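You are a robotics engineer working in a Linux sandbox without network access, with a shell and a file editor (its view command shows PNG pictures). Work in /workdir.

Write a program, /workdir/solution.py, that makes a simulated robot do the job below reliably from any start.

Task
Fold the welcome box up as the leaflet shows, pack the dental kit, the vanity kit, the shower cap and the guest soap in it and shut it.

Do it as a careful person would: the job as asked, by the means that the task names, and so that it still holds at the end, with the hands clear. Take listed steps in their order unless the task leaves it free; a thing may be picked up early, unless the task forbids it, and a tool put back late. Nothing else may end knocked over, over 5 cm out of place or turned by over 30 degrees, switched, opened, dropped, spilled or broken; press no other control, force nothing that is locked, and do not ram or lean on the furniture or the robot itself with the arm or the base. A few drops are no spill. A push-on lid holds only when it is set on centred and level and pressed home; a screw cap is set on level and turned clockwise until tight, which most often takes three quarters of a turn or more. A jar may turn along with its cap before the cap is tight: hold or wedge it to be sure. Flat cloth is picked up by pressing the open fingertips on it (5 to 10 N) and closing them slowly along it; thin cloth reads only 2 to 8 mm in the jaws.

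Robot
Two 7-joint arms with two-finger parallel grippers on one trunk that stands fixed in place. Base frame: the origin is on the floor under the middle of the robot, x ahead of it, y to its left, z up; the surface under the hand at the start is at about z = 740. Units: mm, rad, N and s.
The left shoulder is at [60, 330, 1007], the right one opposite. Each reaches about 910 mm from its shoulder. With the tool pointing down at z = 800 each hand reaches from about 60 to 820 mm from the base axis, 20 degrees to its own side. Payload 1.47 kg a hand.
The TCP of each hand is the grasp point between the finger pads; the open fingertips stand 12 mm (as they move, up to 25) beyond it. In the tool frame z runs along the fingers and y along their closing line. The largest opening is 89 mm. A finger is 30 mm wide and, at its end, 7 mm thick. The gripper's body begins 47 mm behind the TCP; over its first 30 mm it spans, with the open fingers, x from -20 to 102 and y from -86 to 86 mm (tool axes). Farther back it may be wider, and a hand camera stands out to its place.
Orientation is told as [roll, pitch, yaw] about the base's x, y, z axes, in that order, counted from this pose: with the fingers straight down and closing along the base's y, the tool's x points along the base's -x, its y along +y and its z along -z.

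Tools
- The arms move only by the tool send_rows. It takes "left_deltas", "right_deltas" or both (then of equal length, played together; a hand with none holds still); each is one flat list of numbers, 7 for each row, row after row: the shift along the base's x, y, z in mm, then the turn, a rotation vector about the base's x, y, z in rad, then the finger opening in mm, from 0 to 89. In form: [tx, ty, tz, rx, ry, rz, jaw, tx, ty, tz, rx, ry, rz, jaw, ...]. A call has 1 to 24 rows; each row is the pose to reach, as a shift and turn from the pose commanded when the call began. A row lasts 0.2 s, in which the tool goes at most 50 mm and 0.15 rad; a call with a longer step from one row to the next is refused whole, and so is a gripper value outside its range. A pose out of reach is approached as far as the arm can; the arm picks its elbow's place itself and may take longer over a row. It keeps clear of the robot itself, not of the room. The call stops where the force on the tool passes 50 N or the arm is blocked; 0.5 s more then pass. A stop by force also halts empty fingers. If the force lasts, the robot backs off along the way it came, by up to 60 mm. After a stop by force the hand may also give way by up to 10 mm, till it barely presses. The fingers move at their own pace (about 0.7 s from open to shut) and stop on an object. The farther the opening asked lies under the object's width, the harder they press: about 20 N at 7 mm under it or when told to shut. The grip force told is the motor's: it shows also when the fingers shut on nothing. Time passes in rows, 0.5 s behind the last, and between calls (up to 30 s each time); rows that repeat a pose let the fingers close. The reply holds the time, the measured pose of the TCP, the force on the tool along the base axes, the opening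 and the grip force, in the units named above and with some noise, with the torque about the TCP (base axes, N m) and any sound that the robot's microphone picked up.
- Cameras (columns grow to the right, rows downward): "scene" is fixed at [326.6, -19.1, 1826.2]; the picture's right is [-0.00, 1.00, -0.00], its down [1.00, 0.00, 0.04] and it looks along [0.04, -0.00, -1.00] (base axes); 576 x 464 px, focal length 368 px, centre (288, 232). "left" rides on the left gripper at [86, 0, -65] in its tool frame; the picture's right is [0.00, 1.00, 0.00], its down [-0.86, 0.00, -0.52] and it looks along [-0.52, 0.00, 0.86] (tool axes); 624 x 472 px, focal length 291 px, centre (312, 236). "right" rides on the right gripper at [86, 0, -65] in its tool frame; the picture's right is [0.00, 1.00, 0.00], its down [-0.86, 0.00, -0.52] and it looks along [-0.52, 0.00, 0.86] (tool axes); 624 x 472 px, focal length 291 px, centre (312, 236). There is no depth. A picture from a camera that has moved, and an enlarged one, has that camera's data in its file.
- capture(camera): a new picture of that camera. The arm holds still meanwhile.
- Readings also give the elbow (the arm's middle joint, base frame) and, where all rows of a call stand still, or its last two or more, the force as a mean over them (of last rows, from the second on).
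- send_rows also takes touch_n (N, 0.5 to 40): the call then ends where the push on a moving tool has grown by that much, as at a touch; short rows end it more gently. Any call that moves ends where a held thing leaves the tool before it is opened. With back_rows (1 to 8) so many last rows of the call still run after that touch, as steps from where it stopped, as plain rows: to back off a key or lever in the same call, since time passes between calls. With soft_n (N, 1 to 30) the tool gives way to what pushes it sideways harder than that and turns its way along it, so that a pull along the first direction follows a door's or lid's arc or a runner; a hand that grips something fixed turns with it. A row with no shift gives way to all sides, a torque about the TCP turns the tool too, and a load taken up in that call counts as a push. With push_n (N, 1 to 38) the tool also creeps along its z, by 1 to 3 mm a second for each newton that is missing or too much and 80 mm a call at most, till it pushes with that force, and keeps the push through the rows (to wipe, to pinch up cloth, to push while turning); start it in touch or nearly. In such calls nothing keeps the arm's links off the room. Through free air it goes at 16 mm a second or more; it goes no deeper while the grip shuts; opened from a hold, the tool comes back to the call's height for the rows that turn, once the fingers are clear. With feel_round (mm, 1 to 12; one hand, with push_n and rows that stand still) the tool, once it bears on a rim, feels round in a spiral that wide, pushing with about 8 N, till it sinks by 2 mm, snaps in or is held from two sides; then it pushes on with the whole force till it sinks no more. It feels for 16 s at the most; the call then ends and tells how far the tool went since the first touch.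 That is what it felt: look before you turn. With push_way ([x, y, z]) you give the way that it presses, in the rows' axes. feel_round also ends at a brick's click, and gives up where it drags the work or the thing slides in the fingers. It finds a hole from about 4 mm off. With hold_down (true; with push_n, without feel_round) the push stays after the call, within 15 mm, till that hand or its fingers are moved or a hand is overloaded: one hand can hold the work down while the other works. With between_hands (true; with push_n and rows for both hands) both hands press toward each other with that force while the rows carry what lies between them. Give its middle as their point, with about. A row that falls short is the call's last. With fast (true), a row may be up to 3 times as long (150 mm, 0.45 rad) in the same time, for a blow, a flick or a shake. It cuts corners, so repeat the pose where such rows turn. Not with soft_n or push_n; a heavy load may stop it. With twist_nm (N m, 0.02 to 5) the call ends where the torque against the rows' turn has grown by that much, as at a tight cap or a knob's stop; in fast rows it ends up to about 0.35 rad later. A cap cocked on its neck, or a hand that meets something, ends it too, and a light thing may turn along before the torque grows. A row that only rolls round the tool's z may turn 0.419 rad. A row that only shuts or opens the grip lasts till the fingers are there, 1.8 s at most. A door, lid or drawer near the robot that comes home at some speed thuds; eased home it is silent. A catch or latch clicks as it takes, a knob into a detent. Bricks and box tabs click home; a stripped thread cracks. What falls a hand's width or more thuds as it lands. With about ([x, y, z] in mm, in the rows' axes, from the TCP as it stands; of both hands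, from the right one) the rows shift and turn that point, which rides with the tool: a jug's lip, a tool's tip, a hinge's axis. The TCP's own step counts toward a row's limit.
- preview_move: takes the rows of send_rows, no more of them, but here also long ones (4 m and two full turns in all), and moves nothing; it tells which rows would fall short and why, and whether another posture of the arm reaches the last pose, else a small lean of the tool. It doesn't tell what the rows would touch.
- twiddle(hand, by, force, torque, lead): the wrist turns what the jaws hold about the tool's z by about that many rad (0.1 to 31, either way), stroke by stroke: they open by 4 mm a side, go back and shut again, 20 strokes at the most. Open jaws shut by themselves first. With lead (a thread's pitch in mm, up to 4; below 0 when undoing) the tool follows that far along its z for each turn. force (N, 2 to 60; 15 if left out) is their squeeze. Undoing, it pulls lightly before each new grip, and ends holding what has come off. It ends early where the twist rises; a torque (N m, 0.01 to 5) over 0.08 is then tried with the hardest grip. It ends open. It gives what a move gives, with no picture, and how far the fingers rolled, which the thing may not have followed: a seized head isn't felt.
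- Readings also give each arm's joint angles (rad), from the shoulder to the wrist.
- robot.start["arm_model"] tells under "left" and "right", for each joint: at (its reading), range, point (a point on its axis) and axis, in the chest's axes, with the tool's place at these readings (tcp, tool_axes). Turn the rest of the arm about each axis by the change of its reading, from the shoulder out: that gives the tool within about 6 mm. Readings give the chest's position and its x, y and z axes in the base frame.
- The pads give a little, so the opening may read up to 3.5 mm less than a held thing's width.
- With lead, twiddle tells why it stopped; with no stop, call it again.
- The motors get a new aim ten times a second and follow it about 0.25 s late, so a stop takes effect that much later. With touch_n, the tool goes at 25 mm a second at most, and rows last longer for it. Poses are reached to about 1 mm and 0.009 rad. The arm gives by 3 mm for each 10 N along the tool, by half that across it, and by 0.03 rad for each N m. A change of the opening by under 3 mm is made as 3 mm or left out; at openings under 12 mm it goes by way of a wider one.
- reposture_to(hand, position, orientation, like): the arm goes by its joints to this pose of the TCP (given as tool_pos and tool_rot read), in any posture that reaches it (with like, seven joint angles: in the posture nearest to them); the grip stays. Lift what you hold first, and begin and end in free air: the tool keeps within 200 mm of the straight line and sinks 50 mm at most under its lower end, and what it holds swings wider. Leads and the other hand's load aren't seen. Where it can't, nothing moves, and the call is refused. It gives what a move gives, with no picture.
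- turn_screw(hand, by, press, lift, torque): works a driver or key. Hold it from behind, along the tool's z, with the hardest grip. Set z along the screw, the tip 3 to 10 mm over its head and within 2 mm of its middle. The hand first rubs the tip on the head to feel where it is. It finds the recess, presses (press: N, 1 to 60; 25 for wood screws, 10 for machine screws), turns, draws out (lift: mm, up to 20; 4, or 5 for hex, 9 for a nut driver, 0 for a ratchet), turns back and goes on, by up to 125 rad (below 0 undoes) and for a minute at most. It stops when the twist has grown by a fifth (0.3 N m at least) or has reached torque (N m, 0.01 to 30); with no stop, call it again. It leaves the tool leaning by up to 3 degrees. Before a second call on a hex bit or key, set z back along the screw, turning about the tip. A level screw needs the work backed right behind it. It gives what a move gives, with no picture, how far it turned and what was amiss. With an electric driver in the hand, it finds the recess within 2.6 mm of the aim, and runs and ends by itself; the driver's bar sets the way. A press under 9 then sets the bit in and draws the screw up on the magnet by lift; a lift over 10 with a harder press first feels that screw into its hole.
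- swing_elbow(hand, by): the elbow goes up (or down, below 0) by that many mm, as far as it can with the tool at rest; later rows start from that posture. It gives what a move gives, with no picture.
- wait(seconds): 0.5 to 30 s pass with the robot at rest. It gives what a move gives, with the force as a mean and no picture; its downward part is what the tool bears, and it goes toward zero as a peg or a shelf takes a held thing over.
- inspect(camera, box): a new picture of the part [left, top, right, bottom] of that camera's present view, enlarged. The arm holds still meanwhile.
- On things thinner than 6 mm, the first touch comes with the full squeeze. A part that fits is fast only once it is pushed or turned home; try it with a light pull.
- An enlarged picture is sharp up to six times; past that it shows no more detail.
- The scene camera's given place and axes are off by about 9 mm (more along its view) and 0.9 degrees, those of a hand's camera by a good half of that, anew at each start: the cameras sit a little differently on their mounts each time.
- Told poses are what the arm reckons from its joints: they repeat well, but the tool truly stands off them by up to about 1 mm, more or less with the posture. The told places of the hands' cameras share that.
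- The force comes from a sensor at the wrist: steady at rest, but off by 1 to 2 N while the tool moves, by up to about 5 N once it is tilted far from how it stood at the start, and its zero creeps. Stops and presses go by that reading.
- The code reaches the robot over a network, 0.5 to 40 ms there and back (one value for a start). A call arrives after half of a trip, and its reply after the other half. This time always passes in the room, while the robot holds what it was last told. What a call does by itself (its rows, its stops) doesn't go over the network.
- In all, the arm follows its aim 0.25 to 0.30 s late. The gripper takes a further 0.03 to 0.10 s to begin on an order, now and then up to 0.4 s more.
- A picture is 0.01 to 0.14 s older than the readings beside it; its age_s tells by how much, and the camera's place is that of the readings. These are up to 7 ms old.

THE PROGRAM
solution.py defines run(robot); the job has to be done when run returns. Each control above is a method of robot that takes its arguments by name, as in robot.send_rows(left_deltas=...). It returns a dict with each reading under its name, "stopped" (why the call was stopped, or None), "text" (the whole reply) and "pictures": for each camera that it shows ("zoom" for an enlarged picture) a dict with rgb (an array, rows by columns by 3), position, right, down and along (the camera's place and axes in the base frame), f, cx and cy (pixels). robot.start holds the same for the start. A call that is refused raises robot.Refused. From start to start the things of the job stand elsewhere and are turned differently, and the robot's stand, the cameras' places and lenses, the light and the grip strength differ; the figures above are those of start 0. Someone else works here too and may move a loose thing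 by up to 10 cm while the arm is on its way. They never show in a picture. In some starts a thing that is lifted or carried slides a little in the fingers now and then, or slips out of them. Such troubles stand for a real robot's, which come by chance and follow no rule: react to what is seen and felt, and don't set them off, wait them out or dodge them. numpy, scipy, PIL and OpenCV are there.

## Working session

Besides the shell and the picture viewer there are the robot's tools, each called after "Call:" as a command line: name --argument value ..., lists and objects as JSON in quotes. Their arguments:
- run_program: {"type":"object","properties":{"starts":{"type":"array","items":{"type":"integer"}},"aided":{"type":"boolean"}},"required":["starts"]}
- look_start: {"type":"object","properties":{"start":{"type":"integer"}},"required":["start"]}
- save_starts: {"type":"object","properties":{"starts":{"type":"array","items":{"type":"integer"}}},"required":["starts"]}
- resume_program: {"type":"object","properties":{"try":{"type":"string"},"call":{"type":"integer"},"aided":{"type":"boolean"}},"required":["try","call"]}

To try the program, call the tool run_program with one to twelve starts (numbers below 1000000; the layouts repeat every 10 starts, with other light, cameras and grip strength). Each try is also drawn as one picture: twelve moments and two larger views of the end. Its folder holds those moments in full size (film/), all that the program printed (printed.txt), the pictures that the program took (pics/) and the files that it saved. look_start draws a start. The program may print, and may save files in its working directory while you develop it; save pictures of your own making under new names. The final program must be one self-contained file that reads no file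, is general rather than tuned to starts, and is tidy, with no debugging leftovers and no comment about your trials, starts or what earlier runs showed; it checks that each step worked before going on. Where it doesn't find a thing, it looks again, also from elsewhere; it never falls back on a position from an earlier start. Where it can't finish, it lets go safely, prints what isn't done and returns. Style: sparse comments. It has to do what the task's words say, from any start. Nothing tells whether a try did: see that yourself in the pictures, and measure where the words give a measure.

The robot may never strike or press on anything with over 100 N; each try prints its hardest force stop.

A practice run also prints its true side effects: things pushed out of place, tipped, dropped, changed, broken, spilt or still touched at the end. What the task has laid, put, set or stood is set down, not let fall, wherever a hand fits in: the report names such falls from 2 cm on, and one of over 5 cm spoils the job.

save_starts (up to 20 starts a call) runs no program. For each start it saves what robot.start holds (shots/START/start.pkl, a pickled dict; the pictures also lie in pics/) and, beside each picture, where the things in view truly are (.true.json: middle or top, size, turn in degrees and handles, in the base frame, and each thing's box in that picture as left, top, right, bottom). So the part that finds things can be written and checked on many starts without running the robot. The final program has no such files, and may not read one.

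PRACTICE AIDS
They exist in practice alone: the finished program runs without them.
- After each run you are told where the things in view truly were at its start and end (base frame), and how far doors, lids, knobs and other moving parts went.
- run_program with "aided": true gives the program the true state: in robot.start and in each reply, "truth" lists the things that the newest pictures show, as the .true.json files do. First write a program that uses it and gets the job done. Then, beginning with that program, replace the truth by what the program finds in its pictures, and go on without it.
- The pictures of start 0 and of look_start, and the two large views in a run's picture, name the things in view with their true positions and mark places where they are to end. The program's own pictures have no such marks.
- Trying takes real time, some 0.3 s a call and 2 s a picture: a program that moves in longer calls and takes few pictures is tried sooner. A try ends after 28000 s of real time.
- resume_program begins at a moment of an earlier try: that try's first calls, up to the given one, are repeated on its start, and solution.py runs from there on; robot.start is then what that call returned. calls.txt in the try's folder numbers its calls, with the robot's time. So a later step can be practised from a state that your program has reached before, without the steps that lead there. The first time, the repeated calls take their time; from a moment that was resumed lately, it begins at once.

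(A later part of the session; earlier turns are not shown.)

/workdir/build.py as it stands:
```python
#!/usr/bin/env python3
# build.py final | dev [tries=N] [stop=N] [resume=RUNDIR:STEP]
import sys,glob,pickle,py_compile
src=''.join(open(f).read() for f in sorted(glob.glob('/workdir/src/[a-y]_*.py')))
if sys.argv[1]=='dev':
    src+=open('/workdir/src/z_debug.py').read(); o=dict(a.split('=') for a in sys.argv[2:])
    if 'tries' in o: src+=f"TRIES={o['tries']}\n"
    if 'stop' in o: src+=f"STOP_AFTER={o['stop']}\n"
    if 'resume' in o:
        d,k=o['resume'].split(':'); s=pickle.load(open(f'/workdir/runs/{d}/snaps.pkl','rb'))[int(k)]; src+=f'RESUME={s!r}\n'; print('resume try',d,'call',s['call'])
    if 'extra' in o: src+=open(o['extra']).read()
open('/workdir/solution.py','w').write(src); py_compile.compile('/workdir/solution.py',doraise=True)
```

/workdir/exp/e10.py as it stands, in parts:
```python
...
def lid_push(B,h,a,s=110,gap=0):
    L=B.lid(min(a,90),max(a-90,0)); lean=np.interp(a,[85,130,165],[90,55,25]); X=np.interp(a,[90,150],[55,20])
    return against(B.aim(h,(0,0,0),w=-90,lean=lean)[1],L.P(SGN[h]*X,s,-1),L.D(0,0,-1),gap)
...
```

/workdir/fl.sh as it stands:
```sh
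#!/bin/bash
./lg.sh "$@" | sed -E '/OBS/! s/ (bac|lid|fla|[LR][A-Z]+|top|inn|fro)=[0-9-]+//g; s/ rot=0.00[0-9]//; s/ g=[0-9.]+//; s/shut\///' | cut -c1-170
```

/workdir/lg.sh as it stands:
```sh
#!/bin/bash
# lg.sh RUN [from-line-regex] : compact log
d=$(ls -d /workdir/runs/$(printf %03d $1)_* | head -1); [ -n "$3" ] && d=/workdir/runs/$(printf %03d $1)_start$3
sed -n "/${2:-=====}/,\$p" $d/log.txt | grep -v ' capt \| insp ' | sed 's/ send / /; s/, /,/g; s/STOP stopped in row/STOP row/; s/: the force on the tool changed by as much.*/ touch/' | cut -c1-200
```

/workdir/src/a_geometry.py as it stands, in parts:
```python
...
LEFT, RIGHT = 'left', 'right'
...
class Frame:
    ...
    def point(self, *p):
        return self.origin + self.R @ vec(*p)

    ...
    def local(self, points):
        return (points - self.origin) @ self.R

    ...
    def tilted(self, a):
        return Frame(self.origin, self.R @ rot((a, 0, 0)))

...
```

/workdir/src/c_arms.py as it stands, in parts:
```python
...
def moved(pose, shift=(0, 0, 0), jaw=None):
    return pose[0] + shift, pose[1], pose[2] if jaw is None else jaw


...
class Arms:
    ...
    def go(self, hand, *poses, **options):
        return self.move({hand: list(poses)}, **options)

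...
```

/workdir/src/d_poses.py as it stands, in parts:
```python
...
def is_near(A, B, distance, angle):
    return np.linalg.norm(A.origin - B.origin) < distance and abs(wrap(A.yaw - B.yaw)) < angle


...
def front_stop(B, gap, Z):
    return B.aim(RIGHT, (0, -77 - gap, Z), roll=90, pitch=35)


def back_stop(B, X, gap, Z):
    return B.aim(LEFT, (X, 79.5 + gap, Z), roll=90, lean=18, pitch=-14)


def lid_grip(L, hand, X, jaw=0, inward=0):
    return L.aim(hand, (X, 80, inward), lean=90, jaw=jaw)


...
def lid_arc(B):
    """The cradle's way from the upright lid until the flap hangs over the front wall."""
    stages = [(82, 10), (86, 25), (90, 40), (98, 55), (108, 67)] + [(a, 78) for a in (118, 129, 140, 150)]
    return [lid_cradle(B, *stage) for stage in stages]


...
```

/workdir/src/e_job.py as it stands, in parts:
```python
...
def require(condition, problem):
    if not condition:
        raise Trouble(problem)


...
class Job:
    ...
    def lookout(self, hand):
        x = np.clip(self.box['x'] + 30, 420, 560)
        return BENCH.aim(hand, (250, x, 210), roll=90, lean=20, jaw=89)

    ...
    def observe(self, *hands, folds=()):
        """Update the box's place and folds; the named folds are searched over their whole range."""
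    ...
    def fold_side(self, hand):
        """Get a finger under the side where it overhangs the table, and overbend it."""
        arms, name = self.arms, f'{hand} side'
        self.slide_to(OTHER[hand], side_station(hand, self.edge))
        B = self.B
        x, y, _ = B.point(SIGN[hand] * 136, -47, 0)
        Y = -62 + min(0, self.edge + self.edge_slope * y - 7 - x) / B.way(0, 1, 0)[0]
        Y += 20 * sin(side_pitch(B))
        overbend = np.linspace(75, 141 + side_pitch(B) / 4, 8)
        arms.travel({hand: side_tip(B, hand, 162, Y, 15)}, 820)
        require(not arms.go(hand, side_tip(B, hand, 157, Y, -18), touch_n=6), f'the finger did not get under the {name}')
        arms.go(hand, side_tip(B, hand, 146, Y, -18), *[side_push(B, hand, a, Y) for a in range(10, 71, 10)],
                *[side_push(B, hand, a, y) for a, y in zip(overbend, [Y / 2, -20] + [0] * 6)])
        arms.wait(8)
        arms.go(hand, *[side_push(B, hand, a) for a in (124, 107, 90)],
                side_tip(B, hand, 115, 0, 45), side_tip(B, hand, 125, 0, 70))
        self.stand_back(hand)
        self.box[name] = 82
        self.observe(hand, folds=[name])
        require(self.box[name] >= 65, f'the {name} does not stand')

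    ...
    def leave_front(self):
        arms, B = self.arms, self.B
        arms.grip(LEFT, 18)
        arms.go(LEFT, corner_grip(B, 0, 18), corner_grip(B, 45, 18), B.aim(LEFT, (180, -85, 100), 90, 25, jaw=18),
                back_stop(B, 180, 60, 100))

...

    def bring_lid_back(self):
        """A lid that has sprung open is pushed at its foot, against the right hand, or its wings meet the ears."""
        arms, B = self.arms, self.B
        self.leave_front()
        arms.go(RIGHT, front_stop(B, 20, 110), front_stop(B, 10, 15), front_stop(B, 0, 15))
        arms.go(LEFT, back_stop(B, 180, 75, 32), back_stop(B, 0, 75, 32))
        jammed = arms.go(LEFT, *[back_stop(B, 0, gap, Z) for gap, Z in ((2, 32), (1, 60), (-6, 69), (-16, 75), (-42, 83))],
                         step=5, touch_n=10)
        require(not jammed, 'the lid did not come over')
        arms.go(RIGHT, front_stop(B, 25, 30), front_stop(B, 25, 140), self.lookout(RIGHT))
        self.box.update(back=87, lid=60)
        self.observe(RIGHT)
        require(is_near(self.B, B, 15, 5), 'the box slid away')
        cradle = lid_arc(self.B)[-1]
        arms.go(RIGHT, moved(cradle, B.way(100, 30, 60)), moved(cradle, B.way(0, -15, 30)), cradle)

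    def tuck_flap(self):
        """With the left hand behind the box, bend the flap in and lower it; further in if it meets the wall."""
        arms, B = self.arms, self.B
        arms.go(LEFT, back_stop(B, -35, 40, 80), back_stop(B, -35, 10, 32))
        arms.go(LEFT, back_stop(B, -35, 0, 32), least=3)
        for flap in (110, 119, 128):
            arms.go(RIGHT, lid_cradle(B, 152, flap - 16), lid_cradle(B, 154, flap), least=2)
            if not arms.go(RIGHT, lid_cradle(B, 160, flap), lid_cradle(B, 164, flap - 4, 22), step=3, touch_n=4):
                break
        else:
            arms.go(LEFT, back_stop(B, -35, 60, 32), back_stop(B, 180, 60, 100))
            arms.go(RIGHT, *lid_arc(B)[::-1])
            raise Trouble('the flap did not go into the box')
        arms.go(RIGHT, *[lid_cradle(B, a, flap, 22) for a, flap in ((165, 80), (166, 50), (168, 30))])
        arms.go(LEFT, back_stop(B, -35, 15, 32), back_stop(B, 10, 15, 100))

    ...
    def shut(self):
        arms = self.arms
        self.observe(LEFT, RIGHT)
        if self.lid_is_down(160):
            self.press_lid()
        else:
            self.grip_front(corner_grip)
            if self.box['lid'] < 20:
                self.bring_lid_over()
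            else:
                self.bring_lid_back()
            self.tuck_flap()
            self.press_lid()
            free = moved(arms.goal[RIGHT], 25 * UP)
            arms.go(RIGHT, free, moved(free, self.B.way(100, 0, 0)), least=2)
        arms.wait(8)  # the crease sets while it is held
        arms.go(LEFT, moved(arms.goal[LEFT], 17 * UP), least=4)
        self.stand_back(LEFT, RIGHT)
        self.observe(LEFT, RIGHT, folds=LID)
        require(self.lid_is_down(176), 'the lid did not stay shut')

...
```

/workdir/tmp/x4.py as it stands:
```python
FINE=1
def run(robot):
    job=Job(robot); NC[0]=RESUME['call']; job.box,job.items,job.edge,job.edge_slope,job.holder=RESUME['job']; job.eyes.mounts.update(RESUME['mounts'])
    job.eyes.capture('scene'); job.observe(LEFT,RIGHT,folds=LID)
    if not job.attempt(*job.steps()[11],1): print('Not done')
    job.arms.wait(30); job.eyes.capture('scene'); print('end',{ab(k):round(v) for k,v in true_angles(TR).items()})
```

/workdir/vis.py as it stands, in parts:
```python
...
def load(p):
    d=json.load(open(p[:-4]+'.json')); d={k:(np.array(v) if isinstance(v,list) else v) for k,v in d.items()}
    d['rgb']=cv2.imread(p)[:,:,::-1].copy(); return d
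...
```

```bash
cd /workdir && ./fl.sh 69 'leave_front'
```

```text
318 564.3 leave_front/grip |l [393,65,790] F=[0.1,0.3,-0.1] w=17.6  BOX=[459.8,-1.8,-90.5] 47.9/42.4/None
319 567.3 bring_lid_back/leave_front |l [606,188,862] F=[0.2,0.4,0.2] w=0.0  BOX=[458.1,-0.8,-89.9] 47.7/42.2/69.9
320 570.0 bring_lid_back |r [369,0,775] F=[-1.5,-1.2,0.4] w=0.0  BOX=[459.8,-0.2,-89.9] 47.7/42.2/None j7=2.72
321 572.6 bring_lid_back |l [621,8,794] F=[0.2,0.0,0.0] w=0.0  BOX=[460.0,-0.2,-89.9] 47.7/42.2/None
322 578.8 bring_lid_back |l [540,7,832] F=[1.1,0.2,-0.2] w=0.0 BOX=[463.0,-1.0,-90.0] 88.2/44.1/69.8
323 580.7 bring_lid_back |l [528,9,845] F=[1.8,0.1,0.1] w=0.0 BOX=[460.7,0.0,-90.0] 90.5/44.1/69.8 STOP row 7 (left hand) touch
324 581.9 draw_back/grip |r [365,0,774] F=[-4.0,-1.9,-1.2] w=16.1  BOX=[461.7,0.3,-89.6] 90.5/44.1/69.8 j7=2.71
325 583.0 let_go/draw_back |r [320,0,841] F=[-1.8,-1.9,0.4] w=16.1 BOX=[443.7,-1.3,-88.8] 70.5/45.7/69.7 j7=2.69
326 586.4 draw_back/stand_back |r [489,-252,962] F=[-0.6,0.8,0.5] w=88.9  BOX=[443.4,-1.0,-88.5] 69.7/46.4/69.7 j7=1.39
327 587.6 draw_back/grip |l [528,9,845] F=[0.5,0.5,0.0] w=16.1 BOX=[432.4,-1.1,-88.0] 67.7/46.5/69.7
328 588.5 let_go/draw_back |l [545,34,918] F=[0.1,-0.1,-0.6] w=16.1 BOX=[432.4,-1.1,-88.0] 51.8/44.6/69.6
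329 590.5 draw_back/stand_back |l [490,254,963] F=[0.0,-0.3,0.1] w=88.9 BOX=[432.4,-1.1,-88.0] 49.8/43.5/69.6
330 621.1 wait wait  BOX=[432.4,-1.1,-88.0] 49.8/43.5/69.6
```

```bash
cd /workdir && sed -n 135,201p src/a_geometry.py; python3 - <<'E'
import pickle
o=pickle.load(open('/workdir/runs/069_start52/obs.pkl','rb'))
for k,v in o[0]['truth'].items():
    if 'wing' in k or 'back ear' in k: print(k,v)
E
```

```text
        'inner': ('top', (0, -126, 1), (-1, 0, 0), mirrored(
            [(36, -177), (38, -179), (68, -179), (70, -177), (90.5, -177), (93.5, -126)])),
        'back': ('floor', (0, 69.5, 1), (1, 0, 0), mirrored([(96, 69.5), (96, 121)])),
        'lid': ('back', (0, 121, 1), (1, 0, 0), mirrored([(92.5, 121), (92.5, 253)])),
        'flap': ('lid', (0, 253, 1), (1, 0, 0), mirrored([(88, 253), (76, 297)])),
    }
    side = [(96, -67.5), (148, -67.5), (148, 67.5), (96, 67.5)]
    wing = [(92.5, 126), (100.5, 128), (111.5, 136), (124.5, 151), (137, 175), (137, 230.5), (92.5, 248)]
    for hand, s in SIGN.items():
        panels[f'{hand} side'] = ('floor', (s * 96, 0, 1), (0, -s, 0), [(s * x, y) for x, y in side])
        panels[f'{hand} wing'] = ('lid', (s * 92.5, 0, 1), (0, -s, 0), [(s * x, y) for x, y in wing])
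        for end, e, tip in (('front', -1, 127), ('back', 1, 124)):
            ear = [(98, 67.5), (146.5, 67.5), (146.5, tip - 20), (136.5, tip), (98, tip)]
            panels[f'{hand} {end} ear'] = (
                f'{hand} side', (0, e * 67.5, 1), (e, 0, 0), [(s * x, e * y) for x, y in ear])
    return {k: (*v[:3], np.array([(x, y, 1) for x, y in v[3]], float)) for k, v in panels.items()}


PANELS = make_panels()
FLAT = {name: 0.0 for name in PANELS if name != 'floor'}

# length, width, height
ITEMS = {
    'dental kit': (150, 30, 19),
    'vanity kit': (84, 42, 18),
    'shower cap': (66, 44, 18),
    'guest soap': (58, 40, 19),
}


def frame_of(state):
    return Frame.on_table(state['x'], state['y'], state['yaw'])


def panel_frames(state):
    frames = {'floor': frame_of(state)}
    for name, (parent, pivot, axis, _) in PANELS.items():
        if parent:
            frames[name] = frames[parent].hinged(pivot, vec(*axis) * state[name])
    return frames


def box_faces(state, eye):
    """The face of each panel that is turned to the eye."""
    faces = []
    for name, F in panel_frames(state).items():
        faces.append(F.world(PANELS[name][3] + UP * np.sign(F.local(eye)[2] - 1)))
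    return faces


def item_frame(name, item):
    """The item's middle, with X along its length; z is the height of its underside were it lying flat."""
    F = frame_of(item).shifted(0, 0, item['z'] + ITEMS[name][2] / 2)
    return Frame(F.origin, F.R @ rot((0, item.get('pitch', 0), 0)) @ rot((item.get('roll', 0), 0, 0)))


def item_faces(name, item, top_only=False):
    length, width, height = ITEMS[name]
    foot = np.array([(x, y, -height / 2) for x, y in mirrored([(length / 2, -width / 2), (length / 2, width / 2)])])
    top = foot + UP * height
    sides = [np.array([foot[i - 1], foot[i], top[i], top[i - 1]]) for i in range(4)]
    faces = [item_frame(name, item).world(face) for face in [top] + sides]
    return faces[:1] if top_only else faces


def item_tilt(name, item):
    return np.degrees(np.arccos(min(abs(item_frame(name, item).R[2, 2]), 1)))
right lid wing {'name': 'welcome box right lid wing', 'centre': [513.0, -92.0, 849.0], 'handles': [[496.0, -91.0, 861.0]], 'moves': 'turns', 'axis': [0.02, 0.0, -1.0], 'pivot': [533.0, -95.0, 846.0], 'now': 93.6, 'shut_open': [90.0, 0.0]}
left lid wing {'name': 'welcome box left lid wing', 'centre': [521.0, 89.0, 849.0], 'handles': [[504.0, 89.0, 861.0]], 'moves': 'turns', 'axis': [-0.02, 0.0, 1.0], 'pivot': [541.0, 90.0, 846.0], 'now': 94.5, 'shut_open': [90.0, 0.0]}
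right back ear {'name': 'welcome box right back ear', 'centre': [499.0, -69.0, 767.0], 'handles': [[500.0, -48.0, 763.0]], 'moves': 'turns', 'axis': [0.0, -0.01, 1.0], 'pivot': [497.0, -97.0, 767.0], 'now': 89.0, 'shut_open': [90.0, 0.0]}
left back ear {'name': 'welcome box left back ear', 'centre': [505.0, 68.0, 767.0], 'handles': [[504.0, 46.0, 757.0]], 'moves': 'turns', 'axis': [0.0, -0.01, -1.0], 'pivot': [506.0, 96.0, 767.0], 'now': 89.1, 'shut_open': [90.0, 0.0]}
```

```bash
cd /workdir && python3 - <<'E'
p='src/e_job.py'; s=open(p).read()
old=s[s.index("    def bring_lid_back"):s.index("    def tuck_flap")]
new='''    def bring_lid_back(self):
        """A lid that has sprung open is pushed at its foot, against the right hand, or its wings meet the ears."""
        arms, B, back, lid = self.arms, self.B, self.box['back'], self.box['lid']
        way = [lid_push(B, back + (90 - back) * t, lid + 10 * t, 13) for t in np.linspace(0, 1, 5)]
        self.leave_front()
        arms.go(RIGHT, front_stop(B, 20, 110), front_stop(B, 10, 25), front_stop(B, 0, 25))
        arms.go(LEFT, moved(way[0], B.way(-180, 35, 0)), moved(way[0], B.way(0, 35, 0)))
        require(not arms.go(LEFT, *way, lid_push(B, 90, 58, 40), step=5, touch_n=10), 'the lid did not come over')
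        arms.go(RIGHT, front_stop(B, 25, 40), front_stop(B, 25, 140), self.lookout(RIGHT))
        self.box.update(back=87, lid=60)
        self.observe(RIGHT)
        require(is_near(self.B, B, 15, 5), 'the box slid away')
        cradle = lid_arc(self.B)[-1]
        arms.go(RIGHT, moved(cradle, B.way(100, 30, 60)), moved(cradle, B.way(0, -15, 30)), cradle)

'''
s=s.replace(old,new)
open(p,'w').write(s)
p='src/d_poses.py'; s=open(p).read()
s=s.replace('''def lid_grip(L''','''def lid_push(B, back, lid, radius):
    _, Y, Z = B.local(B.lid(back).tilted(lid).point(0, radius, -1))
    return back_stop(B, 0, Y - 72, Z + 5)


def lid_grip(L''',1).replace("(0, -77 - gap, Z)","(0, -79 - gap, Z)")
open(p,'w').write(s)
E
./build.py dev resume=061_start52:11 extra=tmp/x4.py
```

```text
resume try 061_start52 call 304
```

Call:
resume_program --try "064_start52" --call 340 --aided true

```text
start 52: the program ran to its end; ended at 655 s after 43 calls; force stops 0; side effects: none; picture: runs/070_start52/film.png
truly, at the start (base frame, mm): welcome box middle [588.0, 59.0, 741.0], turned -149.0 degrees; dental kit middle [590.0, -317.0, 749.0], turned -55.0 degrees; welcome box inside top [588.0, 58.0, 742.0], turned -149.0 degrees; vanity kit middle [416.0, -156.0, 749.0], turned -4.0 degrees; shower cap middle [693.0, 366.0, 749.0], turned 111.0 degrees; guest soap middle [580.0, 298.0, 749.0], turned -32.0 degrees; welcome box inner wall middle [509.0, 189.0, 741.0], turned to -0.0 degrees (shut 90.0, open 0.0); welcome box wall top middle [523.0, 165.0, 741.0], turned to -0.0 degrees (shut 90.0, open 0.0); welcome box right front ear middle [434.0, 79.0, 741.0], turned to -0.0 degrees (shut 90.0, open 0.0); welcome box front wall middle [538.0, 141.0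, 741.0], turned to -0.0 degrees (shut 90.0, open 0.0); welcome box right back ear middle [533.0, -85.0, 741.0], turned to 0.0 degrees (shut 90.0, open 0.0); welcome box right lid wing middle [591.0, -163.0, 741.0], turned to 0.0 degrees (shut 90.0, open 0.0); welcome box right side middle [484.0, -4.0, 741.0], turned to 0.0 degrees (shut 90.0, open 0.0); welcome box left front ear middle [642.0, 205.0, 741.0], turned to -0.0 degrees (shut 90.0, open 0.0); welcome box back wall middle [638.0, -23.0, 741.0], turned to -0.0 degrees (shut 90.0, open 0.0); welcome box lid middle [685.0, -101.0, 741.0], turned to 0.0 degrees (shut 90.0, open 0.0)
truly, at the end (base frame, mm): welcome box middle [451.0, -1.0, 741.0], turned -90.0 degrees; welcome box left lid wing middle [453.0, 90.0, 772.0], turned to 94.2 degrees (shut 90.0, open 0.0); welcome box right lid wing middle [454.0, -92.0, 772.0], turned to 93.4 degrees (shut 90.0, open 0.0); welcome box left side middle [451.0, 96.0, 767.0], turned to 89.3 degrees (shut 90.0, open 0.0); welcome box right side middle [451.0, -97.0, 767.0], turned to 89.3 degrees (shut 90.0, open 0.0); welcome box lid middle [457.0, -1.0, 792.0], turned to 93.0 degrees (shut 90.0, open 0.0); welcome box back wall middle [522.0, -1.0, 767.0], turned to 87.7 degrees (shut 90.0, open 0.0); welcome box wall top middle [384.0, -1.0, 793.0], turned to 90.5 degrees (shut 90.0, open 0.0); welcome box lid flap middle [390.0, -1.0, 769.0], turned to 86.9 degrees (shut 90.0, open 0.0); welcome box inner wall middle [386.0, -1.0, 767.0], turned to 88.7 degrees (shut 90.0, open 0.0); welcome box front wall middle [381.0, -1.0, 767.0], turned to 89.5 degrees (shut 90.0, open 0.0)
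truly, parts that move: welcome box inner wall turns from 90 (shut) to 0 (open) degrees: -0 at the start, -0 to 89.8 on the way, 88.7 at the end; welcome box wall top turns from 90 (shut) to 0 (open) degrees: -0 at the start, -0 to 90.7 on the way, 90.5 at the end; welcome box right front ear turns from 90 (shut) to 0 (open) degrees: -0 at the start, -0 to -0 on the way, -0 at the end; welcome box front wall turns from 90 (shut) to 0 (open) degrees: -0 at the start, -0 to 89.6 on the way, 89.5 at the end; welcome box right back ear turns from 90 (shut) to 0 (open) degrees: 0 at the start, 0 to 89.6 on the way, 89.5 at the end; welcome box right lid wing turns from 90 (shut) to 0 (open) degrees: 0 at the start, 0 to 93.6 on the way, 93.4 at the end; welcome box right side turns from 90 (shut) to 0 (open) degrees: 0 at the start, 0 to 89.3 on the way, 89.3 at the end; welcome box left front ear turns from 90 (shut) to 0 (open) degrees: -0 at the start, -0 to -0 on the way, -0 at the end
end {'fro': 90, 'top': 90, 'inn': 89, 'bac': 88, 'lid': 93, 'fla': 87, 'RS': 89, 'RW': 93, 'RBE': 90, 'LS': 89, 'LW': 94, 'LBE': 90}
```

```bash
cd /workdir && ./fl.sh 70 'leave_front'
```

```text
318 564.6 leave_front/grip |l [393,65,790] F=[-0.2,0.1,-0.1] w=17.6  BOX=[459.6,-1.8,-90.3] 48.0/42.4/None
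319 567.5 bring_lid_back/leave_front |l [605,187,862] F=[-0.1,0.1,-0.3] w=0.0  BOX=[457.6,-0.9,-89.6] 47.8/42.2/69.9
320 570.3 bring_lid_back |r [367,0,785] F=[-1.4,-1.8,0.6] w=0.0  BOX=[458.4,-0.8,-89.7] 47.8/42.2/None j7=2.72
321 571.9 bring_lid_back |l [614,8,819] F=[0.4,0.6,-0.2] w=0.0  BOX=[458.7,-0.7,-89.6] 47.8/42.2/69.9
322 577.2 bring_lid_back |l [513,8,840] F=[0.7,0.1,-0.1] w=0.0 BOX=[458.0,-0.3,-89.6] 88.6/54.1/69.8
323 578.0 bring_lid_back |l [510,7,842] F=[0.8,-0.1,0.3] w=0.0  BOX=[458.0,-0.3,-89.6] 89.4/53.2/70.4
324 580.9 bring_lid_back |r [490,-255,962] F=[-0.7,1.2,0.4] w=88.9 BOX=[457.1,-0.2,-89.5] 85.6/58.7/70.0 j7=1.38
   OBS [456.8,2.0,-89.7] err [-0.3,2.2,-0.1] 
327 586.7 bring_lid_back |r [448,-180,921] F=[-1.7,1.5,3.2] w=43.1 BOX=[457.1,-0.2,-89.5] 84.1/61.1/70.0 j7=-2.54
328 588.5 bring_lid_back |r [414,-73,857] F=[-1.7,1.7,3.5] w=43.1 BOX=[457.3,-0.1,-89.7] 85.2/66.4/69.8 j7=-3.03
329 589.9 tuck_flap |l [552,-25,795] F=[0.0,0.0,0.4] w=0.0  BOX=[457.3,-0.3,-89.6] 85.2/66.3/69.8
330 591.1 tuck_flap |l [542,-25,795] F=[1.4,0.3,-0.6] w=0.0 BOX=[452.3,-0.0,-90.1] 86.0/64.1/78.6
331 592.7 tuck_flap |r [412,-75,846] F=[-3.7,1.1,4.1] w=32.3 BOX=[452.7,-0.0,-89.9] 85.9/70.7/112.0 j7=-3.05 rot=0.013
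332 594.7 tuck_flap |r [405,-75,828] F=[-2.4,1.8,4.1] w=32.8 BOX=[452.3,-0.8,-89.6] 86.7/77.3/106.0 j7=-3.02
333 596.3 tuck_flap |r [401,-73,830] F=[-1.7,1.8,4.7] w=48.8 BOX=[451.3,-1.0,-90.1] 87.2/80.4/94.5 j7=-2.65
334 597.6 tuck_flap |l [558,20,862] F=[0.2,0.3,0.1] w=0.0  BOX=[451.3,-1.0,-90.1] 86.9/80.8/94.1
335 599.0 press_lid |l [426,22,844] F=[0.2,0.3,-0.1] w=0.0  BOX=[451.2,-1.0,-90.0] 86.9/80.9/94.1
336 600.8 press_lid |l [427,22,820] F=[0.2,0.0,0.9] w=0.0 BOX=[451.2,-1.0,-90.0] 87.8/92.9/86.9
337 602.8 shut |r [400,-173,855] F=[-1.4,1.7,3.9] w=48.8  BOX=[451.3,-1.0,-89.9] 87.7/93.0/86.8 j7=-2.84
338 611.3 wait wait  BOX=[451.3,-1.0,-89.9] 87.7/93.0/86.9
339 612.7 shut |l [426,22,837] F=[0.2,-0.2,-0.2] w=0.0  BOX=[451.2,-1.0,-90.0] 87.7/93.0/86.9
340 618.1 stand_back |r [474,-241,961] F=[-0.7,1.2,0.7] w=88.9 |l [487,254,961] F=[0.2,-0.1,-0.1] w=88.9  BOX=[451.1,-1.0,-90.0] 87.7/93.0/86.9 j7=0.20
341 619.6 stand_back |r [487,-254,962] F=[-0.3,0.9,0.5] w=88.9  BOX=[451.1,-1.0,-90.0] 87.7/93.0/86.9 j7=0.73
342 622.7 repo unwind/swing_to
   OBS [451.3,0.3,-90.1] err [0.2,1.3,-0.1] bac=99/88 lid=80/93 fla=96/87 RBE=82/90 LBE=83/90
346 655.0 wait wait  BOX=[451.1,-1.0,-90.0] 87.7/93.0/86.9
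```

```bash
cd /workdir && sed -i 's/self.lid_is_down(176)/self.lid_is_down(174)/' src/e_job.py && rm -rf tmp/src_070 && cp -r src tmp/src_070 && ./build.py final && cat > lint.py <<'E'
import ast,re
s=open('/workdir/solution.py').read(); t=ast.parse(s)
for i,l in enumerate(s.splitlines(),1):
    if len(l)>120: print('long',i,len(l))
for n in ast.walk(t):
    if isinstance(n,(ast.FunctionDef,ast.ClassDef)) and len(re.findall(r'\b'+n.name+r'\b',s))<2: print('unused',n.name)
    if isinstance(n,ast.FunctionDef):
        st={x.id for x in ast.walk(n) if isinstance(x,ast.Name) and isinstance(x.ctx,ast.Store)}|{a.arg for a in n.args.args}
        ld={x.id for x in ast.walk(n) if isinstance(x,ast.Name) and isinstance(x.ctx,ast.Load)}
        for v in st-ld-{'_','self'}: print('unused var',n.name,v)
for n in t.body:
    if isinstance(n,ast.Assign):
        for x in ast.walk(n.targets[0]):
            if isinstance(x,ast.Name) and len(re.findall(r'\b'+x.id+r'\b',s))<2: print('unused const',x.id)
print(len(s.splitlines()),'lines')
E
python3 lint.py; head -30 solution.py; grep -n '#' solution.py
```

```text
long 1251 121
unused run
1619 lines
"""Fold the welcome box, pack the four amenities and shut it.

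Box frame: origin on the table under the floor's middle, X to the right, Y toward
the lid, Z up. Lengths are in mm, angles in degrees.
"""
import functools

import cv2
import numpy as np
from scipy.spatial.transform import Rotation

TABLE = 740.0
LEFT, RIGHT = 'left', 'right'
SIGN = {RIGHT: 1, LEFT: -1}
OTHER = {RIGHT: LEFT, LEFT: RIGHT}
UP = np.array([0.0, 0.0, 1.0])


class Trouble(Exception):
    """A step did not work out."""


# ---------------------------------------------------------------- geometry

def vec(*a):
    return np.array(a, float)


def unit(v):
    return np.asarray(v, float) / max(np.linalg.norm(v), 1e-9)
23:# ---------------------------------------------------------------- geometry
156:# length, width, height
203:# ---------------------------------------------------------------- vision
504:# ---------------------------------------------------------------- arms
695:# ---------------------------------------------------------------- hand poses
867:# ---------------------------------------------------------------- the job
871:LID_STATES = ((36, 0, 54), (49, 42, 56), (87, 83, 93), (88, 94, 86))  # open, sprung open, tucked in, shut
876:# X, Y and height in the box; the front strip stays free for the flap
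922:    # ------------------------------------------------------------ looking
941:            pass  # a picture from short of the aim serves as well
1014:    # ------------------------------------------------------------ items
1178:    # ------------------------------------------------------------ holding the blank
1233:    # ------------------------------------------------------------ folding
1380:            self.grip_front(wall_grip)  # the pinch brings the tabs over their slots for the next try
1463:    # ------------------------------------------------------------ shutting
1538:        arms.wait(8)  # the crease sets while it is held
1544:    # ------------------------------------------------------------ the whole
```

```bash
cd /workdir && python3 - <<'E'
p='src/e_job.py'; s=open(p).read()
s=s.replace("""touch_n=6), f'the finger did not get under the {name}')""","""touch_n=6),
                f'the finger did not get under the {name}')""").replace("(88, 94, 86))","(88, 93, 87))")
open(p,'w').write(s)
E
./build.py final && python3 lint.py
```

```text
unused run
1620 lines
```

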